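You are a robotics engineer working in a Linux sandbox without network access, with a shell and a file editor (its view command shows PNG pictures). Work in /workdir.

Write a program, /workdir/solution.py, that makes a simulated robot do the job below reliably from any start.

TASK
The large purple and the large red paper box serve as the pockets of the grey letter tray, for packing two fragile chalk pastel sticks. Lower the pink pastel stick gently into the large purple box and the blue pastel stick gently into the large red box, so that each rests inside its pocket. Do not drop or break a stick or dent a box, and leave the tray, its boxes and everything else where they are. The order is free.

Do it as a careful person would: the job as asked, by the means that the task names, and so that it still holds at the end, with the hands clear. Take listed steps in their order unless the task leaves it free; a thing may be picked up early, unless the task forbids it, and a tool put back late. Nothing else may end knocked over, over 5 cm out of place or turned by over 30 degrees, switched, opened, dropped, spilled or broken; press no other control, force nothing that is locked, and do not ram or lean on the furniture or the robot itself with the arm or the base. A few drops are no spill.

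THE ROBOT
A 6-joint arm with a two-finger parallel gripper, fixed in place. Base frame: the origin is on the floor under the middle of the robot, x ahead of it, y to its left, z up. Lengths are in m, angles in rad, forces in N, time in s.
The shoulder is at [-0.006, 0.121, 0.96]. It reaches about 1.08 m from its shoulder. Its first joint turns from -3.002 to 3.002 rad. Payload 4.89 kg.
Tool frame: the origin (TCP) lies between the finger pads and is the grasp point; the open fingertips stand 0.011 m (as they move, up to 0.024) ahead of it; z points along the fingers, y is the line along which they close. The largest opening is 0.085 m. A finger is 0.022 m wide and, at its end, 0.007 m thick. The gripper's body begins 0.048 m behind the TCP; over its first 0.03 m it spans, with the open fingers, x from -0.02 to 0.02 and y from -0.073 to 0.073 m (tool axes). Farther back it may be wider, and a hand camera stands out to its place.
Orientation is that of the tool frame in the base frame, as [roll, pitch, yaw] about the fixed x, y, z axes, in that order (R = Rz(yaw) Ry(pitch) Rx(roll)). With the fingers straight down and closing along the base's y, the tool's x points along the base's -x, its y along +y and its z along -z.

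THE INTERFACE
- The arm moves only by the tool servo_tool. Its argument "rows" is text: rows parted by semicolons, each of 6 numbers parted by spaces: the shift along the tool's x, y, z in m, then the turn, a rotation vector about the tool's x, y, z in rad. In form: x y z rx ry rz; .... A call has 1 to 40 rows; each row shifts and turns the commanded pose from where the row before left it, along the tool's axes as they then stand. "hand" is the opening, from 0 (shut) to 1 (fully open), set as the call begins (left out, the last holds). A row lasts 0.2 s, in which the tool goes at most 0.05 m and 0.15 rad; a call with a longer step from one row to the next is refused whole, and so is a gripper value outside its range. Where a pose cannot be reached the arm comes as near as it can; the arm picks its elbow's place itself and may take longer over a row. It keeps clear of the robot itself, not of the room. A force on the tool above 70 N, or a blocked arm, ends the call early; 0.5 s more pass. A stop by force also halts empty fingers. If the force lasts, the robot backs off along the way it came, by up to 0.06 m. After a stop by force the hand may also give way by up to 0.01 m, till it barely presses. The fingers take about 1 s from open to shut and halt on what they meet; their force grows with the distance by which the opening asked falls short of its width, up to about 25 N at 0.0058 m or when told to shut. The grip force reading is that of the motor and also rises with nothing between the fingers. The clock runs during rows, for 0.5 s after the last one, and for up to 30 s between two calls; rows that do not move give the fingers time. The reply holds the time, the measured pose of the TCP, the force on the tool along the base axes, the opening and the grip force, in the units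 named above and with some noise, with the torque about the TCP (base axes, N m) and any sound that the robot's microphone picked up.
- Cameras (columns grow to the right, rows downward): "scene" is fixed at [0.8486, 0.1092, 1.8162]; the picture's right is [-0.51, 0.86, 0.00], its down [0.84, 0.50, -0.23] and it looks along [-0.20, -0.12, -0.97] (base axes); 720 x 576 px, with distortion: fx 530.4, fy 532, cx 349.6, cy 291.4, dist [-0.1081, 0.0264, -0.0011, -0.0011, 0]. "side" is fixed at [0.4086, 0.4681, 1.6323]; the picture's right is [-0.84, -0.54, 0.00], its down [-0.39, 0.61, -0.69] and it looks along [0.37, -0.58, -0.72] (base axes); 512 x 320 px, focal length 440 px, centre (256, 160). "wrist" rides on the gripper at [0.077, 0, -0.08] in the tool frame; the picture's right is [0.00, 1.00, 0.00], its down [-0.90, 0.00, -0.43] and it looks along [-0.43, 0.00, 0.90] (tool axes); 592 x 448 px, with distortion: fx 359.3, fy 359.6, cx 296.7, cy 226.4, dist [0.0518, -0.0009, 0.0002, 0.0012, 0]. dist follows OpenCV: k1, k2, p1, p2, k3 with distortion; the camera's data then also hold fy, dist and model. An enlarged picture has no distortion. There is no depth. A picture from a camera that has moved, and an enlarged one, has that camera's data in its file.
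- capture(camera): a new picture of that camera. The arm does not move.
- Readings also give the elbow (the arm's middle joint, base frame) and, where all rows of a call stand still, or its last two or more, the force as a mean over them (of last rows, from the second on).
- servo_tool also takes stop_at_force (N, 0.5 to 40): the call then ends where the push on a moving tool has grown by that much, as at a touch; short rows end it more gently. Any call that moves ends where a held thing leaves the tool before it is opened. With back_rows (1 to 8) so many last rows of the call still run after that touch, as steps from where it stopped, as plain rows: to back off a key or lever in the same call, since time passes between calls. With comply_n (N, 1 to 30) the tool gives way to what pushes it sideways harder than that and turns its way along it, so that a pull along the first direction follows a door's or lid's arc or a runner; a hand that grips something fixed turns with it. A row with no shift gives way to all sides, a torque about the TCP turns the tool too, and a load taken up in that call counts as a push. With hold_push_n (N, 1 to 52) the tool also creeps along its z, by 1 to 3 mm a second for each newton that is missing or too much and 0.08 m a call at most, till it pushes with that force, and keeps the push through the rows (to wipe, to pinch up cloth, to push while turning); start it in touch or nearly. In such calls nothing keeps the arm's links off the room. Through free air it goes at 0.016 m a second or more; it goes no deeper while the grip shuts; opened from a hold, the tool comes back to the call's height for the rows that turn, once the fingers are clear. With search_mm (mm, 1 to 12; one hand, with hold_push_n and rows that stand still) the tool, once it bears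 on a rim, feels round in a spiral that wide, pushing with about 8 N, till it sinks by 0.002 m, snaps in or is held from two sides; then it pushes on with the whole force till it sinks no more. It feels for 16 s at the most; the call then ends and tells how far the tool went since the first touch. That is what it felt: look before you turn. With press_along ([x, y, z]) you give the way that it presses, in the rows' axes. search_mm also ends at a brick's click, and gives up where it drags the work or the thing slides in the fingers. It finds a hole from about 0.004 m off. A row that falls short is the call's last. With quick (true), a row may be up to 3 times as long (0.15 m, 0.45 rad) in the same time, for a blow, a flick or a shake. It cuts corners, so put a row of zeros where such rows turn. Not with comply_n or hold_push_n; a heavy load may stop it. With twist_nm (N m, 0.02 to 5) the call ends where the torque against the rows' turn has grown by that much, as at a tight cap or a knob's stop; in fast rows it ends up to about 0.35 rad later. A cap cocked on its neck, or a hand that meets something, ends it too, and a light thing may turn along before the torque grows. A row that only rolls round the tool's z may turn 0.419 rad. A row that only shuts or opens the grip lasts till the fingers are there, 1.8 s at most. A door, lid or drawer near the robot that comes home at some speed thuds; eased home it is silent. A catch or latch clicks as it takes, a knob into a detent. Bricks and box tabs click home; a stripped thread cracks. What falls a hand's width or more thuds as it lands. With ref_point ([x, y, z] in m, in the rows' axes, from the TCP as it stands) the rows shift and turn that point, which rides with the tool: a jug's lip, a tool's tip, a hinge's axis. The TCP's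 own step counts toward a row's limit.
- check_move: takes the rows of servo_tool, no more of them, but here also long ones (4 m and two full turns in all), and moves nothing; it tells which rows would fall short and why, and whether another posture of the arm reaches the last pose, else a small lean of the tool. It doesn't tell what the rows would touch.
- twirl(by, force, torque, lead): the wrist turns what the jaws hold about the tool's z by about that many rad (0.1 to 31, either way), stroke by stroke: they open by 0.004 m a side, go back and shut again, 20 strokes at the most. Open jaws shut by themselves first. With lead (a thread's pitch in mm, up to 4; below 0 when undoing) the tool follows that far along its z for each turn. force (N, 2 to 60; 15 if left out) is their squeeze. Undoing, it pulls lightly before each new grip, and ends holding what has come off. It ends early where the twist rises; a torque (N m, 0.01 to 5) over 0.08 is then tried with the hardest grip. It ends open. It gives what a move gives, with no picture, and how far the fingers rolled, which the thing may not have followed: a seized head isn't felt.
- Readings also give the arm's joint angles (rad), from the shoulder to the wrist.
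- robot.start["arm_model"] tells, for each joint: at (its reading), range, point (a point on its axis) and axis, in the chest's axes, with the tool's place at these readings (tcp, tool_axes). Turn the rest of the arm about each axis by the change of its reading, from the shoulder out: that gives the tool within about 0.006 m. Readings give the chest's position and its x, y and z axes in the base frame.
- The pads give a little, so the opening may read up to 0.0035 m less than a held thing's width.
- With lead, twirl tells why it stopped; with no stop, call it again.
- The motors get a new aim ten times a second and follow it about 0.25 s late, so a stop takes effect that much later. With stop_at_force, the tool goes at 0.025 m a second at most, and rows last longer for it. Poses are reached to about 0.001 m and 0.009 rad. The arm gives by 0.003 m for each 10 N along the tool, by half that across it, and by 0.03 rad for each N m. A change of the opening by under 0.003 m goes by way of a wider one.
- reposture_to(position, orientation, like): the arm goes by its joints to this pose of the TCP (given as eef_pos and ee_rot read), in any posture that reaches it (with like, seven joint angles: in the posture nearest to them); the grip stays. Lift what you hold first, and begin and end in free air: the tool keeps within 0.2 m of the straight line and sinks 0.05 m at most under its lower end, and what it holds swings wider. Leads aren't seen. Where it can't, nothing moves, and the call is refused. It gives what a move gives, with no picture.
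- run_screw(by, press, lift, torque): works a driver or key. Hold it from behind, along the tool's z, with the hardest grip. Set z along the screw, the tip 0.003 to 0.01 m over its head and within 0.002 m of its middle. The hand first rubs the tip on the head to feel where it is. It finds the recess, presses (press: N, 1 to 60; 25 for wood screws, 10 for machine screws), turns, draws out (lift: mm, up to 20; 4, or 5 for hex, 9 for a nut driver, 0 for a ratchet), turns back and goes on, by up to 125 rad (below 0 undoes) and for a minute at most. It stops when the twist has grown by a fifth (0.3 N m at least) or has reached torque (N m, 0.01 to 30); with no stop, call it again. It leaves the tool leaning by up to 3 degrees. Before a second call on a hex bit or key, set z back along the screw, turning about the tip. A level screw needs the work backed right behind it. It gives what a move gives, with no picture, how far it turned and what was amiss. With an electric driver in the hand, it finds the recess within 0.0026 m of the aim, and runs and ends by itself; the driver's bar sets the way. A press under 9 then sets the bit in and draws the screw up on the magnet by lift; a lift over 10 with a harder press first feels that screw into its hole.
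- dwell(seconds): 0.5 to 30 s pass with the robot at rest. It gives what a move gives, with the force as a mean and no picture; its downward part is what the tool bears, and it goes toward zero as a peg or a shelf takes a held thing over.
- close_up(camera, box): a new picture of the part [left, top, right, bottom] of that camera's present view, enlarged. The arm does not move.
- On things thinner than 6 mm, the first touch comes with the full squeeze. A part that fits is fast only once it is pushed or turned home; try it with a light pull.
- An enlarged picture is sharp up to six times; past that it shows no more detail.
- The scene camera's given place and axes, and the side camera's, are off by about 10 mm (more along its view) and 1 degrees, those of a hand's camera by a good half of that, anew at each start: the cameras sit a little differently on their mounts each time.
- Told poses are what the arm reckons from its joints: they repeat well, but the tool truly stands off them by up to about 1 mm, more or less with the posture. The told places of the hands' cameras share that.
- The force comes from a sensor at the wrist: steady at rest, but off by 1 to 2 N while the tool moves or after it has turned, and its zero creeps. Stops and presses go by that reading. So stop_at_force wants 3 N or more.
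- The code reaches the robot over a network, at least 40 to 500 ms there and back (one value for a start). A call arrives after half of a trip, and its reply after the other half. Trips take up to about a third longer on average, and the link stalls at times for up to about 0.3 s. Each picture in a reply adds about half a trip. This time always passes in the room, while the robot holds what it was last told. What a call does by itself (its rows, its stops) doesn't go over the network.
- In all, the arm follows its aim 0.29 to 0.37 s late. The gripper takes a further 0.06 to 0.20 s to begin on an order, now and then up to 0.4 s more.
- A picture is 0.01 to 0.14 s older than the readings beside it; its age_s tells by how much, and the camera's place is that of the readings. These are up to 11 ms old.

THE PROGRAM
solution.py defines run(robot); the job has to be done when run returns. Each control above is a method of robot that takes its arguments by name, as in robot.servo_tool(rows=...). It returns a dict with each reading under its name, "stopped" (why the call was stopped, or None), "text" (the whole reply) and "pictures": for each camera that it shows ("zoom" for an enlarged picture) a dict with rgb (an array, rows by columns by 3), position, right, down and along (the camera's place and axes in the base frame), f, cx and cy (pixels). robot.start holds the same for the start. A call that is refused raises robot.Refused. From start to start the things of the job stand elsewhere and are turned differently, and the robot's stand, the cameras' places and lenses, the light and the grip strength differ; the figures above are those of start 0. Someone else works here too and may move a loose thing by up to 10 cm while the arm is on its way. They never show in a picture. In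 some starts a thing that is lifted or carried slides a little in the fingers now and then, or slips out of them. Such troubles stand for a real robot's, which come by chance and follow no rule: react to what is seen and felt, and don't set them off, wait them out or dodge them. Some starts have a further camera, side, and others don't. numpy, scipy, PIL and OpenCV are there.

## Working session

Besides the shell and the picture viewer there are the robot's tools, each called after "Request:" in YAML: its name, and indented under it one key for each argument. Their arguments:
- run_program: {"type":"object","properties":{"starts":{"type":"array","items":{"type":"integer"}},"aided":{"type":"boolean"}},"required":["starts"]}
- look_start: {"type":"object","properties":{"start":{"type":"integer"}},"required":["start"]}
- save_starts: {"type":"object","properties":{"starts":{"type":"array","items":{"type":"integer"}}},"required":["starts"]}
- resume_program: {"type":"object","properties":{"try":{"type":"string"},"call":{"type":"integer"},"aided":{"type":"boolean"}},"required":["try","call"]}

Start 0 reads:
clock: 0.0
eef_pos: [0.4886, 0.3851, 1.0065]
ee_rot: [-3.142, 0.0, 3.14]
contact_force: [0.0, 0.0, 0.0]
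wrist_torque: [0.0, 0.0, 0.0]
grip_width: 0.0852
finger_force: 0.0
joint angles: [0.497, 0.211, 0.0, 1.689, 1.901, 1.571, 0.497]
elbow: [0.1351, 0.049, 1.375]
chest position: [-0.0, 0.0001, 0.96]
chest axes: [[1.0, -0.0002, 0.0], [0.0002, 1.0, 0.0], [0.0, 0.0, 1.0]]
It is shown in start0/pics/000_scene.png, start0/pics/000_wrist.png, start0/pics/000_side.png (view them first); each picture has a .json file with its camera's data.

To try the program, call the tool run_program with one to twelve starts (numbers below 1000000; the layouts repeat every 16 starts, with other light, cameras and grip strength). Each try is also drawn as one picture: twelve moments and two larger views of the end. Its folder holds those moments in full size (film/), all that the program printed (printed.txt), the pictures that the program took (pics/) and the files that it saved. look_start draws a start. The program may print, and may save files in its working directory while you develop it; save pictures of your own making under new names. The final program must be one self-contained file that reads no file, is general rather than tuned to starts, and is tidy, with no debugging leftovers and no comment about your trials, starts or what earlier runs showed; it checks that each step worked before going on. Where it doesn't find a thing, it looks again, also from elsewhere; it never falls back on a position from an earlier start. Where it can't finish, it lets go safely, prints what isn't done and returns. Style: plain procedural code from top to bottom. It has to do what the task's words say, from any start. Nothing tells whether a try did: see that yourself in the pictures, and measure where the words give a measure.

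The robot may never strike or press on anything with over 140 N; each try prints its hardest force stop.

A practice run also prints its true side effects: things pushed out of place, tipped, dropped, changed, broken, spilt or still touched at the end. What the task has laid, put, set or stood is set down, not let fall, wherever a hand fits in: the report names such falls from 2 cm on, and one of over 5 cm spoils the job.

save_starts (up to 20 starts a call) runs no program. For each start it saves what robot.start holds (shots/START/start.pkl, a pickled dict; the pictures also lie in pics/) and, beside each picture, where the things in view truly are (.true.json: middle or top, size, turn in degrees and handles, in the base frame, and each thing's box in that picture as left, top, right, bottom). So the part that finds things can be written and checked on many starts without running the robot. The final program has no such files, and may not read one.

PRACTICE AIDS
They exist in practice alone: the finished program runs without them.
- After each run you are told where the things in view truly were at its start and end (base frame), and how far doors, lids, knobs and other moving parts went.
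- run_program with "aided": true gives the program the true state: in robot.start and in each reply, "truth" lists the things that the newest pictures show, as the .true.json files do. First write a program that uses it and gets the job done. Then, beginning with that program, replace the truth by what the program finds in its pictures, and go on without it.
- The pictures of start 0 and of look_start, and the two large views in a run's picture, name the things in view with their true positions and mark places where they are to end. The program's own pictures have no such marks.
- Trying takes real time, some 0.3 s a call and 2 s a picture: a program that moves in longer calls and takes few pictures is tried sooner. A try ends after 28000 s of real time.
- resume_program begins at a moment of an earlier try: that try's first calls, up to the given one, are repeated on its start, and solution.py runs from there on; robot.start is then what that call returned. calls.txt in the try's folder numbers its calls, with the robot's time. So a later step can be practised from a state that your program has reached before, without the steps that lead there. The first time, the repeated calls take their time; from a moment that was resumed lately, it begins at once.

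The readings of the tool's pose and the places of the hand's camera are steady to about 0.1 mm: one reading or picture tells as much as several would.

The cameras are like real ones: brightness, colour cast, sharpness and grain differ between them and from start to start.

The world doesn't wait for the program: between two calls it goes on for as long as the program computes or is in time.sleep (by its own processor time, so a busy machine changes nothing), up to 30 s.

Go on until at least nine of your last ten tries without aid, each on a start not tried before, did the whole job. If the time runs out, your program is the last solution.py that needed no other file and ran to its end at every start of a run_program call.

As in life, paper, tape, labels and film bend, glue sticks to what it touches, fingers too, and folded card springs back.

```bash
cd /workdir; ls -laR . | head -50; cat start0/pics/*.json; nproc; python3 -c "import cv2, scipy, numpy; print(cv2.__version__, scipy.__version__, numpy.__version__)"
```

```text
.:
total 16
drwxr-xr-x  4 agent agent 4096 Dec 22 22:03 .
drwxr-xr-x 22 root  root  4096 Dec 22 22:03 ..
drwxr-xr-x  2 agent agent 4096 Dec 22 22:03 pics
drwxr-xr-x  3 agent agent 4096 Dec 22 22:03 start0

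./pics:
total 8
drwxr-xr-x 2 agent agent 4096 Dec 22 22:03 .
drwxr-xr-x 4 agent agent 4096 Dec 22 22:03 ..

./start0:
total 12
drwxr-xr-x 3 agent agent 4096 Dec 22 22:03 .
drwxr-xr-x 4 agent agent 4096 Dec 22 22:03 ..
drwxr-xr-x 2 agent agent 4096 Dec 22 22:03 pics

./start0/pics:
total 1160
drwxr-xr-x 2 agent agent   4096 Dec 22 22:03 .
drwxr-xr-x 3 agent agent   4096 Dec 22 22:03 ..
-rw-r--r-- 1 agent agent    278 Jan  1  1970 000_scene.json
-rw-r--r-- 1 agent agent 532056 Jan  1  1970 000_scene.png
-rw-r--r-- 1 agent agent    197 Jan  1  1970 000_side.json
-rw-r--r-- 1 agent agent 247332 Jan  1  1970 000_side.png
-rw-r--r-- 1 agent agent    272 Jan  1  1970 000_wrist.json
-rw-r--r-- 1 agent agent 381769 Jan  1  1970 000_wrist.png
{"position": [0.8486, 0.1092, 1.8162], "right": [-0.5099, 0.8602, 0.0], "down": [0.8366, 0.4959, -0.2328], "along": [-0.2003, -0.1187, -0.9725], "f": 530.4, "cx": 349.6, "cy": 291.4, "fy": 532.0, "dist": [-0.1081, 0.0264, -0.0011, -0.0011, 0], "model": "radial", "age_s": 0.028}{"position": [0.4086, 0.4681, 1.6323], "right": [-0.8404, -0.542, 0.0], "down": [-0.3921, 0.608, -0.6903], "along": [0.3741, -0.5801, -0.7235], "f": 439.6, "cx": 256.0, "cy": 160.0, "age_s": 0.018}{"position": [0.4115, 0.3835, 1.0869], "right": [0.0007, 1.0, 0.0007], "down": [0.9018, -0.001, 0.4322], "along": [0.4322, 0.0003, -0.9018], "f": 359.3, "cx": 296.7, "cy": 226.4, "fy": 359.6, "dist": [0.0518, -0.0009, 0.0002, 0.0012, 0], "model": "radial", "age_s": 0.018}2
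4.12.0 1.16.1 2.3.5
```

View /workdir/start0/pics/000_scene.png

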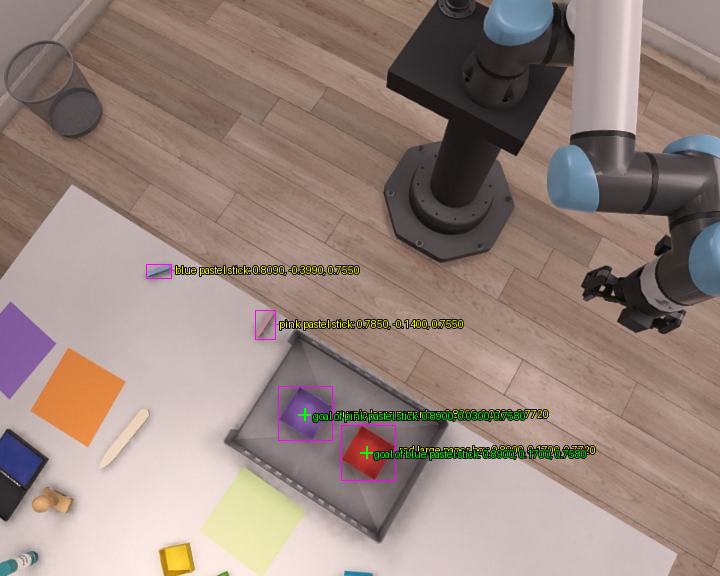

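View /workdir/start0/pics/000_wrist.png

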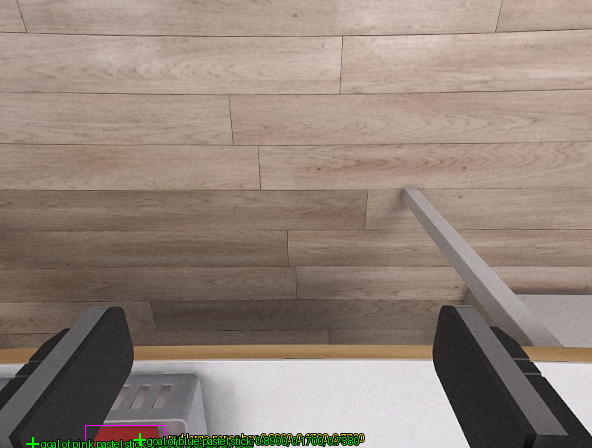

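View /workdir/start0/pics/000_side.png

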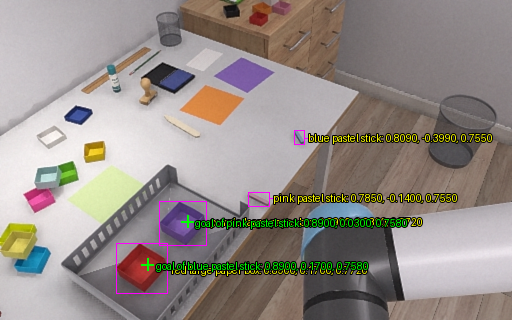

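Request:
save_starts:
  starts: [0,1,2,3,4,5,6,7,8,9,10,11,12,13,14,15,16,17,18,19]

```text
shots/0: start.pkl, pics/000_scene.true.json, pics/000_wrist.true.json, pics/000_side.true.json
shots/1: start.pkl, pics/000_scene.true.json, pics/000_wrist.true.json, pics/000_side.true.json
shots/2: start.pkl, pics/000_scene.true.json, pics/000_wrist.true.json, pics/000_side.true.json
shots/3: start.pkl, pics/000_scene.true.json, pics/000_wrist.true.json, pics/000_side.true.json
shots/4: start.pkl, pics/000_scene.true.json, pics/000_wrist.true.json, pics/000_side.true.json
shots/5: start.pkl, pics/000_scene.true.json, pics/000_wrist.true.json, pics/000_side.true.json
shots/6: start.pkl, pics/000_scene.true.json, pics/000_wrist.true.json, pics/000_side.true.json
shots/7: start.pkl, pics/000_scene.true.json, pics/000_wrist.true.json, pics/000_side.true.json
shots/8: start.pkl, pics/000_scene.true.json, pics/000_wrist.true.json, pics/000_side.true.json
shots/9: start.pkl, pics/000_scene.true.json, pics/000_wrist.true.json, pics/000_side.true.json
shots/10: start.pkl, pics/000_scene.true.json, pics/000_wrist.true.json, pics/000_side.true.json
shots/11: start.pkl, pics/000_scene.true.json, pics/000_wrist.true.json, pics/000_side.true.json
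shots/12: start.pkl, pics/000_scene.true.json, pics/000_wrist.true.json, pics/000_side.true.json
shots/13: start.pkl, pics/000_scene.true.json, pics/000_wrist.true.json, pics/000_side.true.json
shots/14: start.pkl, pics/000_scene.true.json, pics/000_wrist.true.json, pics/000_side.true.json
shots/15: start.pkl, pics/000_scene.true.json, pics/000_wrist.true.json, pics/000_side.true.json
shots/16: start.pkl, pics/000_scene.true.json, pics/000_wrist.true.json, pics/000_side.true.json
shots/17: start.pkl, pics/000_scene.true.json, pics/000_wrist.true.json, pics/000_side.true.json
shots/18: start.pkl, pics/000_scene.true.json, pics/000_wrist.true.json, pics/000_side.true.json
shots/19: start.pkl, pics/000_scene.true.json, pics/000_wrist.true.json, pics/000_side.true.json
```

```bash
cd /workdir; ls shots/0 shots/0/pics; cat shots/0/pics/000_scene.true.json; echo; python3 -c "
import pickle,json
import numpy as np
np.set_printoptions(precision=4,suppress=True)
s=pickle.load(open('shots/0/start.pkl','rb'))
for k,v in s.items():
    if k!='pictures': print(k,':',v)
for k,p in s['pictures'].items():
    print(k,{a:(b if a!='rgb' else b.shape) for a,b in p.items()})
for i in range(20):
    s=pickle.load(open(f'shots/{i}/start.pkl','rb'))
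    print(i,s['eef_pos'],s['ee_rot'],s['chest position'],list(s['pictures']),s['pictures']['scene']['position'],s['pictures']['scene']['along'],s['pictures']['scene']['f'])
    t=json.load(open(f'shots/{i}/pics/000_scene.true.json'))
    for x in (t if isinstance(t,list) else t.get('things',[])): print('    ',x)
"
```

```text
shots/0:
pics
start.pkl

shots/0/pics:
000_scene.json
000_scene.png
000_scene.true.json
000_side.json
000_side.png
000_side.true.json
000_wrist.json
000_wrist.png
000_wrist.true.json
{"time_s": 0.0, "things": [{"name": "pink pastel stick", "centre": [0.785, -0.14, 0.755], "size": [0.06, 0.01, 0.01], "yaw": 0.0, "tilt": 0, "foot_top_z": [0.75, 0.76], "box": [255, 310, 275, 339]}, {"name": "purple large paper box", "centre": [0.89, 0.03, 0.772], "size": [0.074, 0.075, 0.036], "yaw": -90.0, "tilt": 0, "foot_top_z": [0.754, 0.79], "box": [278, 386, 332, 440]}, {"name": "blue pastel stick", "centre": [0.809, -0.399, 0.755], "size": [0.052, 0.01, 0.01], "yaw": 142.0, "tilt": 0, "foot_top_z": [0.75, 0.76], "box": [146, 264, 171, 278]}, {"name": "red large paper box", "centre": [0.89, 0.17, 0.772], "size": [0.075, 0.074, 0.036], "yaw": -90.0, "tilt": 0, "foot_top_z": [0.754, 0.79], "box": [341, 425, 395, 480]}]}
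stopped : None
text : clock: 0.0
eef_pos: [0.4886, 0.3851, 1.0065]
ee_rot: [-3.142, 0.0, 3.14]
contact_force: [0.0, 0.0, 0.0]
wrist_torque: [0.0, 0.0, 0.0]
grip_width: 0.0852
finger_force: 0.0
joint angles: [0.497, 0.211, 0.0, 1.689, 1.901, 1.571, 0.497]
elbow: [0.1351, 0.049, 1.375]
chest position: [-0.0, 0.0001, 0.96]
chest axes: [[1.0, -0.0002, 0.0], [0.0002, 1.0, 0.0], [0.0, 0.0, 1.0]]
clock : 0.0
eef_pos : [0.4886, 0.3851, 1.0065]
ee_rot : [-3.142, 0.0, 3.14]
contact_force : [0.0, 0.0, 0.0]
wrist_torque : [0.0, 0.0, 0.0]
grip_width : 0.0852
finger_force : 0.0
joint angles : [0.497, 0.211, 0.0, 1.689, 1.901, 1.571, 0.497]
elbow : [0.1351, 0.049, 1.375]
chest position : [-0.0, 0.0001, 0.96]
chest axes : [[1.0, -0.0002, 0.0], [0.0002, 1.0, 0.0], [0.0, 0.0, 1.0]]
arm_model : {'at': [0.49724, 0.21188, 0.0, 1.68896, 1.90136, 1.5701, 0.49812], 'range': [[-2.96706, 2.96706], [-1.65806, 1.95477], [0.0, 0.0], [0.03491, 2.86234], [-1.15192, 4.76475], [-2.96706, 2.96706], [-3.05433, 3.05433]], 'point': [[0.06, 0.0, 0.0], [-0.0058, 0.1213, 0.0], [-0.0058, 0.1213, 0.0], [0.1352, 0.0488, 0.4155], [0.4611, 0.2257, 0.2884], [0.4005, 0.3373, 0.2884], [0.4884, 0.3851, 0.1885]], 'axis': [[0.0, 0.0, 1.0], [-0.4771, 0.8789, 0.0], [0.0, 0.0, 0.0], [-0.4771, 0.8789, 0.0], [0.4771, -0.8789, 0.0], [-0.8789, -0.4771, -0.0005], [0.0002, 0.0008, -1.0]], 'slides': [False, False, False, False, False, False, False], 'tcp': [0.4885, 0.3852, 0.0465], 'tool_axes': [[-1.0, 0.0008, -0.0002], [0.0008, 1.0, 0.0008], [0.0002, 0.0008, -1.0]]}
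scene {'position': array([0.8486, 0.1092, 1.8162]), 'right': array([-0.5099,  0.8602,  0.    ]), 'down': array([ 0.8366,  0.4959, -0.2328]), 'along': array([-0.2003, -0.1187, -0.9725]), 'f': 530.4, 'cx': 349.6, 'cy': 291.4, 'fy': 532.0, 'dist': array([-0.1081,  0.0264, -0.0011, -0.0011,  0.    ]), 'model': 'radial', 'age_s': 0.028, 'rgb': (576, 720, 3)}
wrist {'position': array([0.4115, 0.3835, 1.0869]), 'right': array([0.0007, 1.    , 0.0007]), 'down': array([ 0.9018, -0.001 ,  0.4322]), 'along': array([ 0.4322,  0.0003, -0.9018]), 'f': 359.3, 'cx': 296.7, 'cy': 226.4, 'fy': 359.6, 'dist': array([ 0.0518, -0.0009,  0.0002,  0.0012,  0.    ]), 'model': 'radial', 'age_s': 0.018, 'rgb': (448, 592, 3)}
side {'position': array([0.4086, 0.4681, 1.6323]), 'right': array([-0.8404, -0.542 ,  0.    ]), 'down': array([-0.3921,  0.608 , -0.6903]), 'along': array([ 0.3741, -0.5801, -0.7235]), 'f': 439.6, 'cx': 256.0, 'cy': 160.0, 'age_s': 0.018, 'rgb': (320, 512, 3)}
0 [0.4886, 0.3851, 1.0065] [-3.142, 0.0, 3.14] [-0.0, 0.0001, 0.96] ['scene', 'wrist', 'side'] [0.8486 0.1092 1.8162] [-0.2003 -0.1187 -0.9725] 530.4
     {'name': 'pink pastel stick', 'centre': [0.785, -0.14, 0.755], 'size': [0.06, 0.01, 0.01], 'yaw': 0.0, 'tilt': 0, 'foot_top_z': [0.75, 0.76], 'box': [255, 310, 275, 339]}
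     {'name': 'purple large paper box', 'centre': [0.89, 0.03, 0.772], 'size': [0.074, 0.075, 0.036], 'yaw': -90.0, 'tilt': 0, 'foot_top_z': [0.754, 0.79], 'box': [278, 386, 332, 440]}
     {'name': 'blue pastel stick', 'centre': [0.809, -0.399, 0.755], 'size': [0.052, 0.01, 0.01], 'yaw': 142.0, 'tilt': 0, 'foot_top_z': [0.75, 0.76], 'box': [146, 264, 171, 278]}
     {'name': 'red large paper box', 'centre': [0.89, 0.17, 0.772], 'size': [0.075, 0.074, 0.036], 'yaw': -90.0, 'tilt': 0, 'foot_top_z': [0.754, 0.79], 'box': [341, 425, 395, 480]}
1 [0.5228, -0.2496, 1.0285] [-3.141, 0.0, 3.142] [0.0001, 0.0, 0.9601] ['scene', 'wrist', 'side'] [0.8016 0.2075 1.6701] [-0.026  -0.3152 -0.9487] 626.8
     {'name': 'pink pastel stick', 'centre': [0.889, -0.241, 0.755], 'size': [0.06, 0.01, 0.01], 'yaw': -121.0, 'tilt': 0, 'foot_top_z': [0.75, 0.76], 'box': [249, 181, 272, 216]}
     {'name': 'purple large paper box', 'centre': [0.94, 0.03, 0.772], 'size': [0.074, 0.075, 0.036], 'yaw': -90.0, 'tilt': 0, 'foot_top_z': [0.754, 0.79], 'box': [204, 335, 260, 393]}
     {'name': 'blue pastel stick', 'centre': [0.959, -0.154, 0.755], 'size': [0.052, 0.01, 0.01], 'yaw': 37.0, 'tilt': 0, 'foot_top_z': [0.75, 0.76], 'box': [204, 239, 234, 266]}
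     {'name': 'red large paper box', 'centre': [0.94, 0.17, 0.772], 'size': [0.075, 0.074, 0.036], 'yaw': -90.0, 'tilt': 0, 'foot_top_z': [0.754, 0.79], 'box': [206, 432, 266, 492]}
2 [0.4833, 0.2434, 1.0449] [3.14, 0.0, 3.141] [-0.0, -0.0001, 0.96] ['scene', 'wrist', 'side'] [ 0.7732 -0.2181  1.8029] [-0.0747  0.1368 -0.9878] 445.0
     {'name': 'pink pastel stick', 'centre': [0.835, -0.38, 0.755], 'size': [0.06, 0.01, 0.01], 'yaw': -63.0, 'tilt': 0, 'foot_top_z': [0.75, 0.76], 'box': [343, 433, 349, 460]}
     {'name': 'purple large paper box', 'centre': [0.84, -0.02, 0.772], 'size': [0.074, 0.075, 0.036], 'yaw': -90.0, 'tilt': 0, 'foot_top_z': [0.754, 0.79], 'box': [398, 288, 443, 332]}
     {'name': 'blue pastel stick', 'centre': [0.852, -0.449, 0.755], 'size': [0.052, 0.01, 0.01], 'yaw': 166.0, 'tilt': 0, 'foot_top_z': [0.75, 0.76], 'box': [328, 467, 347, 486]}
     {'name': 'red large paper box', 'centre': [0.84, 0.12, 0.772], 'size': [0.075, 0.074, 0.036], 'yaw': -90.0, 'tilt': 0, 'foot_top_z': [0.754, 0.79], 'box': [425, 238, 469, 281]}
3 [0.5411, 0.1659, 1.1016] [-3.141, 0.0, 3.141] [0.0, -0.0, 0.9602] ['scene', 'wrist', 'side'] [ 0.7567 -0.1014  1.7422] [-0.1465  0.0758 -0.9863] 506.6
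     {'name': 'pink pastel stick', 'centre': [0.885, -0.227, 0.755], 'size': [0.06, 0.01, 0.01], 'yaw': 45.0, 'tilt': 0, 'foot_top_z': [0.75, 0.76], 'box': [304, 471, 336, 486]}
     {'name': 'purple large paper box', 'centre': [0.64, -0.02, 0.772], 'size': [0.074, 0.075, 0.036], 'yaw': -90.0, 'tilt': 0, 'foot_top_z': [0.754, 0.79], 'box': [331, 281, 386, 336]}
     {'name': 'blue pastel stick', 'centre': [0.778, -0.187, 0.755], 'size': [0.052, 0.01, 0.01], 'yaw': -172.0, 'tilt': 0, 'foot_top_z': [0.75, 0.76], 'box': [304, 403, 323, 429]}
     {'name': 'red large paper box', 'centre': [0.64, 0.12, 0.772], 'size': [0.075, 0.074, 0.036], 'yaw': -90.0, 'tilt': 0, 'foot_top_z': [0.754, 0.79], 'box': [396, 248, 451, 302]}
     {'name': 'letter tray', 'centre': [0.64, 0.05, 0.782], 'size': [0.255, 0.345, 0.065], 'yaw': 0.0, 'tilt': 0, 'foot_top_z': [0.75, 0.815], 'box': [279, 190, 506, 394]}
4 [0.4177, 0.2134, 1.074] [-3.141, 0.002, -3.14] [-0.0, -0.0, 0.9601] ['scene', 'wrist', 'side'] [ 0.7803 -0.2857  1.7787] [-0.0607  0.2426 -0.9682] 476.8
     {'name': 'pink pastel stick', 'centre': [0.863, -0.407, 0.755], 'size': [0.06, 0.01, 0.01], 'yaw': -30.0, 'tilt': 0, 'foot_top_z': [0.75, 0.76], 'box': [345, 474, 370, 499]}
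     {'name': 'purple large paper box', 'centre': [0.89, -0.02, 0.772], 'size': [0.074, 0.075, 0.036], 'yaw': -90.0, 'tilt': 0, 'foot_top_z': [0.754, 0.79], 'box': [393, 283, 436, 328]}
     {'name': 'blue pastel stick', 'centre': [0.79, -0.285, 0.755], 'size': [0.052, 0.01, 0.01], 'yaw': -98.0, 'tilt': 0, 'foot_top_z': [0.75, 0.76], 'box': [330, 405, 345, 430]}
     {'name': 'red large paper box', 'centre': [0.89, 0.12, 0.772], 'size': [0.075, 0.074, 0.036], 'yaw': -90.0, 'tilt': 0, 'foot_top_z': [0.754, 0.79], 'box': [408, 223, 450, 267]}
5 [0.529, 0.1133, 1.0756] [-3.141, 0.0, 3.14] [0.0, 0.0001, 0.9599] ['scene', 'wrist', 'side'] [ 0.9023 -0.0009  1.7235] [-0.1898 -0.0616 -0.9799] 712.4
     {'name': 'pink pastel stick', 'centre': [0.929, -0.249, 0.755], 'size': [0.06, 0.01, 0.01], 'yaw': 150.0, 'tilt': 0, 'foot_top_z': [0.75, 0.76], 'box': [151, 377, 191, 413]}
     {'name': 'purple large paper box', 'centre': [0.89, 0.03, 0.772], 'size': [0.074, 0.075, 0.036], 'yaw': -90.0, 'tilt': 0, 'foot_top_z': [0.754, 0.79], 'box': [342, 393, 414, 467]}
     {'name': 'blue pastel stick', 'centre': [0.815, -0.154, 0.755], 'size': [0.052, 0.01, 0.01], 'yaw': 141.0, 'tilt': 0, 'foot_top_z': [0.75, 0.76], 'box': [246, 322, 283, 350]}
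     {'name': 'red large paper box', 'centre': [0.89, 0.17, 0.772], 'size': [0.075, 0.074, 0.036], 'yaw': -90.0, 'tilt': 0, 'foot_top_z': [0.754, 0.79], 'box': [443, 424, 519, 499]}
6 [0.5145, 0.1672, 1.0899] [-3.141, 0.0, 3.142] [-0.0, -0.0001, 0.96] ['scene', 'wrist', 'side'] [0.271  0.7136 1.7002] [ 0.2167 -0.3129 -0.9247] 550.6
     {'name': 'pink pastel stick', 'centre': [0.706, 0.576, 0.755], 'size': [0.06, 0.01, 0.01], 'yaw': -124.0, 'tilt': 0, 'foot_top_z': [0.75, 0.76], 'box': [165, 293, 199, 311]}
     {'name': 'purple large paper box', 'centre': [0.396, 0.58, 0.772], 'size': [0.074, 0.075, 0.036], 'yaw': -45.0, 'tilt': 0, 'foot_top_z': [0.754, 0.79], 'box': [293, 369, 346, 425]}
     {'name': 'blue pastel stick', 'centre': [0.618, 0.472, 0.755], 'size': [0.052, 0.01, 0.01], 'yaw': 130.0, 'tilt': 0, 'foot_top_z': [0.75, 0.76], 'box': [251, 269, 258, 297]}
     {'name': 'red large paper box', 'centre': [0.297, 0.679, 0.772], 'size': [0.075, 0.074, 0.036], 'yaw': -45.0, 'tilt': 0, 'foot_top_z': [0.754, 0.79], 'box': [308, 454, 364, 512]}
7 [0.3946, 0.2284, 1.1123] [3.141, 0.002, -3.141] [0.0001, 0.0001, 0.9601] ['scene', 'wrist', 'side'] [ 0.5551 -0.0138  1.8053] [ 0.2894 -0.0859 -0.9533] 712.4
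     {'name': 'pink pastel stick', 'centre': [0.86, -0.244, 0.755], 'size': [0.06, 0.01, 0.01], 'yaw': -58.0, 'tilt': 0, 'foot_top_z': [0.75, 0.76], 'box': [422, 277, 452, 309]}
     {'name': 'purple large paper box', 'centre': [0.94, -0.02, 0.772], 'size': [0.074, 0.075, 0.036], 'yaw': -90.0, 'tilt': 0, 'foot_top_z': [0.754, 0.79], 'box': [252, 245, 313, 311]}
     {'name': 'blue pastel stick', 'centre': [0.851, -0.313, 0.755], 'size': [0.052, 0.01, 0.01], 'yaw': 88.0, 'tilt': 0, 'foot_top_z': [0.75, 0.76], 'box': [464, 279, 499, 294]}
     {'name': 'red large paper box', 'centre': [0.94, 0.12, 0.772], 'size': [0.075, 0.074, 0.036], 'yaw': -90.0, 'tilt': 0, 'foot_top_z': [0.754, 0.79], 'box': [162, 270, 224, 334]}
8 [0.4619, 0.369, 1.0633] [-3.14, -0.001, 3.142] [0.0001, 0.0, 0.96] ['scene', 'wrist', 'side'] [0.553  0.4376 1.7218] [-0.1133  0.0127 -0.9935] 528.1
     {'name': 'pink pastel stick', 'centre': [0.754, 0.508, 0.755], 'size': [0.06, 0.01, 0.01], 'yaw': 168.0, 'tilt': 0, 'foot_top_z': [0.75, 0.76], 'box': [387, 436, 397, 471]}
     {'name': 'purple large paper box', 'centre': [0.467, 0.509, 0.772], 'size': [0.074, 0.075, 0.036], 'yaw': -45.0, 'tilt': 0, 'foot_top_z': [0.754, 0.79], 'box': [349, 264, 408, 323]}
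     {'name': 'blue pastel stick', 'centre': [0.737, 0.438, 0.755], 'size': [0.052, 0.01, 0.01], 'yaw': 0.0, 'tilt': 0, 'foot_top_z': [0.75, 0.76], 'box': [349, 432, 357, 463]}
     {'name': 'red large paper box', 'centre': [0.368, 0.608, 0.772], 'size': [0.075, 0.074, 0.036], 'yaw': -45.0, 'tilt': 0, 'foot_top_z': [0.754, 0.79], 'box': [397, 205, 456, 265]}
     {'name': 'letter tray', 'centre': [0.417, 0.559, 0.782], 'size': [0.255, 0.345, 0.065], 'yaw': 45.0, 'tilt': 0, 'foot_top_z': [0.75, 0.815], 'box': [288, 144, 518, 384]}
9 [0.4318, 0.263, 1.0344] [-3.141, 0.0, 3.142] [-0.0002, 0.0001, 0.96] ['scene', 'wrist', 'side'] [ 0.9026 -0.0802  1.7826] [-0.2453  0.0824 -0.9659] 549.1
     {'name': 'pink pastel stick', 'centre': [0.901, -0.353, 0.755], 'size': [0.06, 0.01, 0.01], 'yaw': -68.0, 'tilt': 0, 'foot_top_z': [0.75, 0.76], 'box': [188, 463, 218, 489]}
     {'name': 'purple large paper box', 'centre': [0.89, 0.08, 0.772], 'size': [0.074, 0.075, 0.036], 'yaw': -90.0, 'tilt': 0, 'foot_top_z': [0.754, 0.79], 'box': [399, 368, 454, 421]}
     {'name': 'blue pastel stick', 'centre': [0.879, -0.242, 0.755], 'size': [0.052, 0.01, 0.01], 'yaw': -58.0, 'tilt': 0, 'foot_top_z': [0.75, 0.76], 'box': [247, 433, 270, 459]}
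     {'name': 'red large paper box', 'centre': [0.89, 0.22, 0.772], 'size': [0.075, 0.074, 0.036], 'yaw': -90.0, 'tilt': 0, 'foot_top_z': [0.754, 0.79], 'box': [469, 345, 525, 397]}
10 [0.4322, -0.4242, 1.0494] [3.141, 0.0, -3.141] [0.0, 0.0001, 0.9601] ['scene', 'wrist', 'side'] [0.482  0.0121 1.7731] [ 0.3653 -0.0289 -0.9304] 712.4
     {'name': 'pink pastel stick', 'centre': [0.98, -0.218, 0.755], 'size': [0.06, 0.01, 0.01], 'yaw': 40.0, 'tilt': 0, 'foot_top_z': [0.75, 0.76], 'box': [461, 208, 493, 237]}
     {'name': 'purple large paper box', 'centre': [0.89, 0.03, 0.772], 'size': [0.074, 0.075, 0.036], 'yaw': -90.0, 'tilt': 0, 'foot_top_z': [0.754, 0.79], 'box': [301, 250, 352, 307]}
     {'name': 'blue pastel stick', 'centre': [0.817, -0.186, 0.755], 'size': [0.052, 0.01, 0.01], 'yaw': -94.0, 'tilt': 0, 'foot_top_z': [0.75, 0.76], 'box': [452, 315, 487, 323]}
     {'name': 'red large paper box', 'centre': [0.89, 0.17, 0.772], 'size': [0.075, 0.074, 0.036], 'yaw': -90.0, 'tilt': 0, 'foot_top_z': [0.754, 0.79], 'box': [210, 256, 263, 312]}
11 [0.4639, 0.2056, 1.1066] [-3.14, 0.0, -3.141] [-0.0002, -0.0, 0.96] ['scene', 'wrist', 'side'] [ 0.7587 -0.0915  1.736 ] [-0.0207  0.1859 -0.9823] 693.7
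     {'name': 'pink pastel stick', 'centre': [1.014, -0.066, 0.755], 'size': [0.06, 0.01, 0.01], 'yaw': -151.0, 'tilt': 0, 'foot_top_z': [0.75, 0.76], 'box': [511, 412, 554, 436]}
     {'name': 'purple large paper box', 'centre': [0.84, 0.08, 0.772], 'size': [0.074, 0.075, 0.036], 'yaw': -90.0, 'tilt': 0, 'foot_top_z': [0.754, 0.79], 'box': [389, 271, 451, 335]}
     {'name': 'blue pastel stick', 'centre': [0.831, -0.152, 0.755], 'size': [0.052, 0.01, 0.01], 'yaw': -127.0, 'tilt': 0, 'foot_top_z': [0.75, 0.76], 'box': [377, 456, 409, 489]}
     {'name': 'red large paper box', 'centre': [0.84, 0.22, 0.772], 'size': [0.075, 0.074, 0.036], 'yaw': -90.0, 'tilt': 0, 'foot_top_z': [0.754, 0.79], 'box': [400, 174, 459, 238]}
12 [0.3639, 0.2923, 1.0036] [3.142, 0.0, 3.141] [0.0001, -0.0001, 0.9599] ['scene', 'wrist', 'side'] [ 0.7138 -0.3759  1.7432] [-0.0272  0.3723 -0.9277] 558.7
     {'name': 'pink pastel stick', 'centre': [0.92, -0.297, 0.755], 'size': [0.06, 0.01, 0.01], 'yaw': 10.0, 'tilt': 0, 'foot_top_z': [0.75, 0.76], 'box': [447, 478, 482, 489]}
     {'name': 'purple large paper box', 'centre': [0.89, 0.03, 0.772], 'size': [0.074, 0.075, 0.036], 'yaw': -90.0, 'tilt': 0, 'foot_top_z': [0.754, 0.79], 'box': [430, 278, 475, 325]}
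     {'name': 'blue pastel stick', 'centre': [0.798, -0.339, 0.755], 'size': [0.052, 0.01, 0.01], 'yaw': -30.0, 'tilt': 0, 'foot_top_z': [0.75, 0.76], 'box': [379, 492, 408, 515]}
     {'name': 'red large paper box', 'centre': [0.89, 0.17, 0.772], 'size': [0.075, 0.074, 0.036], 'yaw': -90.0, 'tilt': 0, 'foot_top_z': [0.754, 0.79], 'box': [432, 214, 474, 258]}
13 [0.6074, 0.1611, 1.0176] [3.14, 0.002, 3.142] [-0.0001, -0.0001, 0.9601] ['scene', 'wrist', 'side'] [0.5583 0.1477 1.6828] [ 0.2174 -0.2924 -0.9313] 645.0
     {'name': 'pink pastel stick', 'centre': [0.711, -0.225, 0.755], 'size': [0.06, 0.01, 0.01], 'yaw': 87.0, 'tilt': 0, 'foot_top_z': [0.75, 0.76], 'box': [379, 275, 408, 306]}
     {'name': 'purple large paper box', 'centre': [0.84, 0.03, 0.772], 'size': [0.074, 0.075, 0.036], 'yaw': -90.0, 'tilt': 0, 'foot_top_z': [0.754, 0.79], 'box': [185, 326, 260, 401]}
     {'name': 'blue pastel stick', 'centre': [0.851, -0.213, 0.755], 'size': [0.052, 0.01, 0.01], 'yaw': -174.0, 'tilt': 0, 'foot_top_z': [0.75, 0.76], 'box': [303, 236, 334, 258]}
     {'name': 'red large paper box', 'centre': [0.84, 0.17, 0.772], 'size': [0.075, 0.074, 0.036], 'yaw': -90.0, 'tilt': 0, 'foot_top_z': [0.754, 0.79], 'box': [118, 401, 199, 478]}
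     {'name': 'letter tray', 'centre': [0.84, 0.1, 0.782], 'size': [0.255, 0.345, 0.065], 'yaw': 0.0, 'tilt': 0, 'foot_top_z': [0.75, 0.815], 'box': [35, 255, 332, 557]}
14 [0.5203, 0.2083, 1.1044] [3.141, -0.002, 3.141] [-0.0002, 0.0001, 0.96] ['scene', 'wrist', 'side'] [0.5277 0.4049 1.7214] [-0.081   0.0963 -0.9921] 712.4
     {'name': 'pink pastel stick', 'centre': [0.675, 0.585, 0.755], 'size': [0.06, 0.01, 0.01], 'yaw': 163.0, 'tilt': 0, 'foot_top_z': [0.75, 0.76], 'box': [505, 329, 536, 371]}
     {'name': 'purple large paper box', 'centre': [0.467, 0.509, 0.772], 'size': [0.074, 0.075, 0.036], 'yaw': -45.0, 'tilt': 0, 'foot_top_z': [0.754, 0.79], 'box': [338, 259, 400, 321]}
     {'name': 'blue pastel stick', 'centre': [0.761, 0.488, 0.755], 'size': [0.052, 0.01, 0.01], 'yaw': 42.0, 'tilt': 0, 'foot_top_z': [0.75, 0.76], 'box': [503, 443, 543, 453]}
     {'name': 'red large paper box', 'centre': [0.368, 0.608, 0.772], 'size': [0.075, 0.074, 0.036], 'yaw': -45.0, 'tilt': 0, 'foot_top_z': [0.754, 0.79], 'box': [332, 156, 392, 220]}
15 [0.5183, 0.0398, 1.0867] [3.142, 0.0, -3.142] [-0.0, -0.0001, 0.9601] ['scene', 'wrist', 'side'] [ 0.7636 -0.1696  1.7315] [ 0.0234  0.0984 -0.9949] 544.9
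     {'name': 'pink pastel stick', 'centre': [0.819, -0.298, 0.755], 'size': [0.06, 0.01, 0.01], 'yaw': -45.0, 'tilt': 0, 'foot_top_z': [0.75, 0.76], 'box': [388, 409, 422, 433]}
     {'name': 'purple large paper box', 'centre': [0.94, -0.02, 0.772], 'size': [0.074, 0.075, 0.036], 'yaw': -90.0, 'tilt': 0, 'foot_top_z': [0.754, 0.79], 'box': [406, 221, 461, 275]}
     {'name': 'blue pastel stick', 'centre': [0.93, -0.307, 0.755], 'size': [0.052, 0.01, 0.01], 'yaw': 121.0, 'tilt': 0, 'foot_top_z': [0.75, 0.76], 'box': [454, 397, 480, 423]}
     {'name': 'red large paper box', 'centre': [0.94, 0.12, 0.772], 'size': [0.075, 0.074, 0.036], 'yaw': -90.0, 'tilt': 0, 'foot_top_z': [0.754, 0.79], 'box': [386, 146, 439, 201]}
16 [0.6266, 0.0809, 1.014] [-3.14, 0.0, -3.142] [-0.0, 0.0, 0.96] ['scene', 'wrist', 'side'] [0.7018 0.0271 1.736 ] [ 0.0635 -0.1467 -0.9871] 510.4
     {'name': 'pink pastel stick', 'centre': [0.785, -0.14, 0.755], 'size': [0.06, 0.01, 0.01], 'yaw': 0.0, 'tilt': 0, 'foot_top_z': [0.75, 0.76], 'box': [338, 276, 368, 293]}
     {'name': 'purple large paper box', 'centre': [0.89, 0.03, 0.772], 'size': [0.074, 0.075, 0.036], 'yaw': -90.0, 'tilt': 0, 'foot_top_z': [0.754, 0.79], 'box': [237, 316, 293, 369]}
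     {'name': 'blue pastel stick', 'centre': [0.809, -0.399, 0.755], 'size': [0.052, 0.01, 0.01], 'yaw': 142.0, 'tilt': 0, 'foot_top_z': [0.75, 0.76], 'box': [385, 152, 401, 177]}
     {'name': 'red large paper box', 'centre': [0.89, 0.17, 0.772], 'size': [0.075, 0.074, 0.036], 'yaw': -90.0, 'tilt': 0, 'foot_top_z': [0.754, 0.79], 'box': [204, 386, 262, 440]}
     {'name': 'letter tray', 'centre': [0.89, 0.1, 0.782], 'size': [0.255, 0.345, 0.065], 'yaw': 0.0, 'tilt': 0, 'foot_top_z': [0.75, 0.815], 'box': [140, 263, 347, 498]}
17 [0.38, -0.337, 1.0725] [3.142, 0.0, 3.141] [-0.0001, -0.0, 0.96] ['scene', 'wrist', 'side'] [0.675  0.0002 1.7987] [ 0.0049 -0.0921 -0.9957] 636.7
     {'name': 'pink pastel stick', 'centre': [0.889, -0.241, 0.755], 'size': [0.06, 0.01, 0.01], 'yaw': -121.0, 'tilt': 0, 'foot_top_z': [0.75, 0.76], 'box': [218, 199, 243, 232]}
     {'name': 'purple large paper box', 'centre': [0.94, 0.03, 0.772], 'size': [0.074, 0.075, 0.036], 'yaw': -90.0, 'tilt': 0, 'foot_top_z': [0.754, 0.79], 'box': [159, 352, 214, 402]}
     {'name': 'blue pastel stick', 'centre': [0.959, -0.154, 0.755], 'size': [0.052, 0.01, 0.01], 'yaw': 37.0, 'tilt': 0, 'foot_top_z': [0.75, 0.76], 'box': [171, 254, 200, 276]}
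     {'name': 'red large paper box', 'centre': [0.94, 0.17, 0.772], 'size': [0.075, 0.074, 0.036], 'yaw': -90.0, 'tilt': 0, 'foot_top_z': [0.754, 0.79], 'box': [154, 440, 210, 492]}
18 [0.6196, -0.178, 1.1035] [-3.141, 0.0, -3.142] [-0.0, -0.0002, 0.9601] ['scene', 'wrist', 'side'] [ 0.8241 -0.4322  1.7042] [-0.127   0.3384 -0.9324] 499.5
     {'name': 'pink pastel stick', 'centre': [0.835, -0.38, 0.755], 'size': [0.06, 0.01, 0.01], 'yaw': -63.0, 'tilt': 0, 'foot_top_z': [0.75, 0.76], 'box': [370, 429, 380, 463]}
     {'name': 'purple large paper box', 'centre': [0.84, -0.02, 0.772], 'size': [0.074, 0.075, 0.036], 'yaw': -90.0, 'tilt': 0, 'foot_top_z': [0.754, 0.79], 'box': [414, 246, 463, 297]}
     {'name': 'blue pastel stick', 'centre': [0.852, -0.449, 0.755], 'size': [0.052, 0.01, 0.01], 'yaw': 166.0, 'tilt': 0, 'foot_top_z': [0.75, 0.76], 'box': [358, 475, 385, 497]}
     {'name': 'red large paper box', 'centre': [0.84, 0.12, 0.772], 'size': [0.075, 0.074, 0.036], 'yaw': -90.0, 'tilt': 0, 'foot_top_z': [0.754, 0.79], 'box': [436, 190, 483, 238]}
19 [0.569, 0.1766, 1.0088] [-3.14, -0.001, 3.142] [-0.0001, 0.0001, 0.9602] ['scene', 'wrist', 'side'] [ 0.6163 -0.1421  1.7469] [ 0.0684  0.1253 -0.9898] 666.3
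     {'name': 'pink pastel stick', 'centre': [0.885, -0.227, 0.755], 'size': [0.06, 0.01, 0.01], 'yaw': 45.0, 'tilt': 0, 'foot_top_z': [0.75, 0.76], 'box': [531, 330, 547, 371]}
     {'name': 'purple large paper box', 'centre': [0.64, -0.02, 0.772], 'size': [0.074, 0.075, 0.036], 'yaw': -90.0, 'tilt': 0, 'foot_top_z': [0.754, 0.79], 'box': [291, 272, 361, 344]}
     {'name': 'blue pastel stick', 'centre': [0.778, -0.187, 0.755], 'size': [0.052, 0.01, 0.01], 'yaw': -172.0, 'tilt': 0, 'foot_top_z': [0.75, 0.76], 'box': [448, 349, 479, 376]}
     {'name': 'red large paper box', 'centre': [0.64, 0.12, 0.772], 'size': [0.075, 0.074, 0.036], 'yaw': -90.0, 'tilt': 0, 'foot_top_z': [0.754, 0.79], 'box': [245, 190, 314, 262]}
     {'name': 'letter tray', 'centre': [0.64, 0.05, 0.782], 'size': [0.255, 0.345, 0.065], 'yaw': 0.0, 'tilt': 0, 'foot_top_z': [0.75, 0.815], 'box': [168, 121, 438, 413]}
     {'name': 'blue paper box', 'centre': [0.866, 0.233, 0.763], 'size': [0.056, 0.055, 0.026], 'yaw': -64.0, 'tilt': 0, 'foot_top_z': [0.75, 0.775], 'box': [350, 70, 392, 122]}
     {'name': 'pale yellow paper box', 'centre': [0.902, 0.231, 0.788], 'size': [0.053, 0.055, 0.026], 'yaw': -65.0, 'tilt': 0, 'foot_top_z': [0.775, 0.801], 'box': [371, 53, 420, 106]}
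     {'name': 'coat button', 'centre': [0.83, 0.36, 0.752], 'size': [0.025, 0.025, 0.004], 'yaw': -61.0, 'tilt': 0, 'foot_top_z': [0.75, 0.754], 'box': [307, 38, 323, 53]}
     {'name': 'coat button', 'centre': [0.805, 0.42, 0.752], 'size': [0.023, 0.023, 0.004], 'yaw': -24.0, 'tilt': 0, 'foot_top_z': [0.75, 0.754], 'box': [277, 16, 291, 30]}
     {'name': 'pale green paper sheet', 'centre': [0.87, 0.0, 0.751], 'corners': [[0.948, 0.071, 0.75], [0.798, 0.078, 0.752], [0.792, -0.072, 0.754], [0.941, -0.078, 0.75]], 'top_z': 0.755, 'own_corners': [[0.798, 0.078, 0.752], [0.792, -0.072, 0.754], [0.941, -0.078, 0.75], [0.948, 0.071, 0.75]], 'lies_open': 1.0, 'box': [386, 161, 518, 291]}
```

```bash
cd /workdir; mkdir -p view; cat > montage.py <<'E'
import sys,cv2,numpy as np
def montage(files,out,cols,scale=1.0):
    ims=[cv2.imread(f) if isinstance(f,str) else f for f in files]
    ims=[cv2.resize(i,None,fx=scale,fy=scale,interpolation=cv2.INTER_AREA if scale<1 else cv2.INTER_CUBIC) for i in ims]
    h=max(i.shape[0] for i in ims);w=max(i.shape[1] for i in ims)
    rows=(len(ims)+cols-1)//cols
    M=np.zeros((rows*h,cols*w,3),np.uint8)
    for k,i in enumerate(ims):
        M[(k//cols)*h:(k//cols)*h+i.shape[0],(k%cols)*w:(k%cols)*w+i.shape[1]]=i
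    cv2.imwrite(out,M)
if __name__=='__main__':
    montage(sys.argv[4:],sys.argv[1],int(sys.argv[2]),float(sys.argv[3]))
E
python3 montage.py view/a.png 3 0.9 shots/{1,2,3,4,5,6}/pics/000_scene.png
python3 montage.py view/b.png 3 0.9 shots/{7,8,9,10,11,12}/pics/000_scene.png
python3 montage.py view/c.png 3 0.9 shots/{13,14,15,16,17,18}/pics/000_scene.png
python3 montage.py view/d.png 4 0.95 shots/{1..16}/pics/000_side.png
```

```text
(no output)
```

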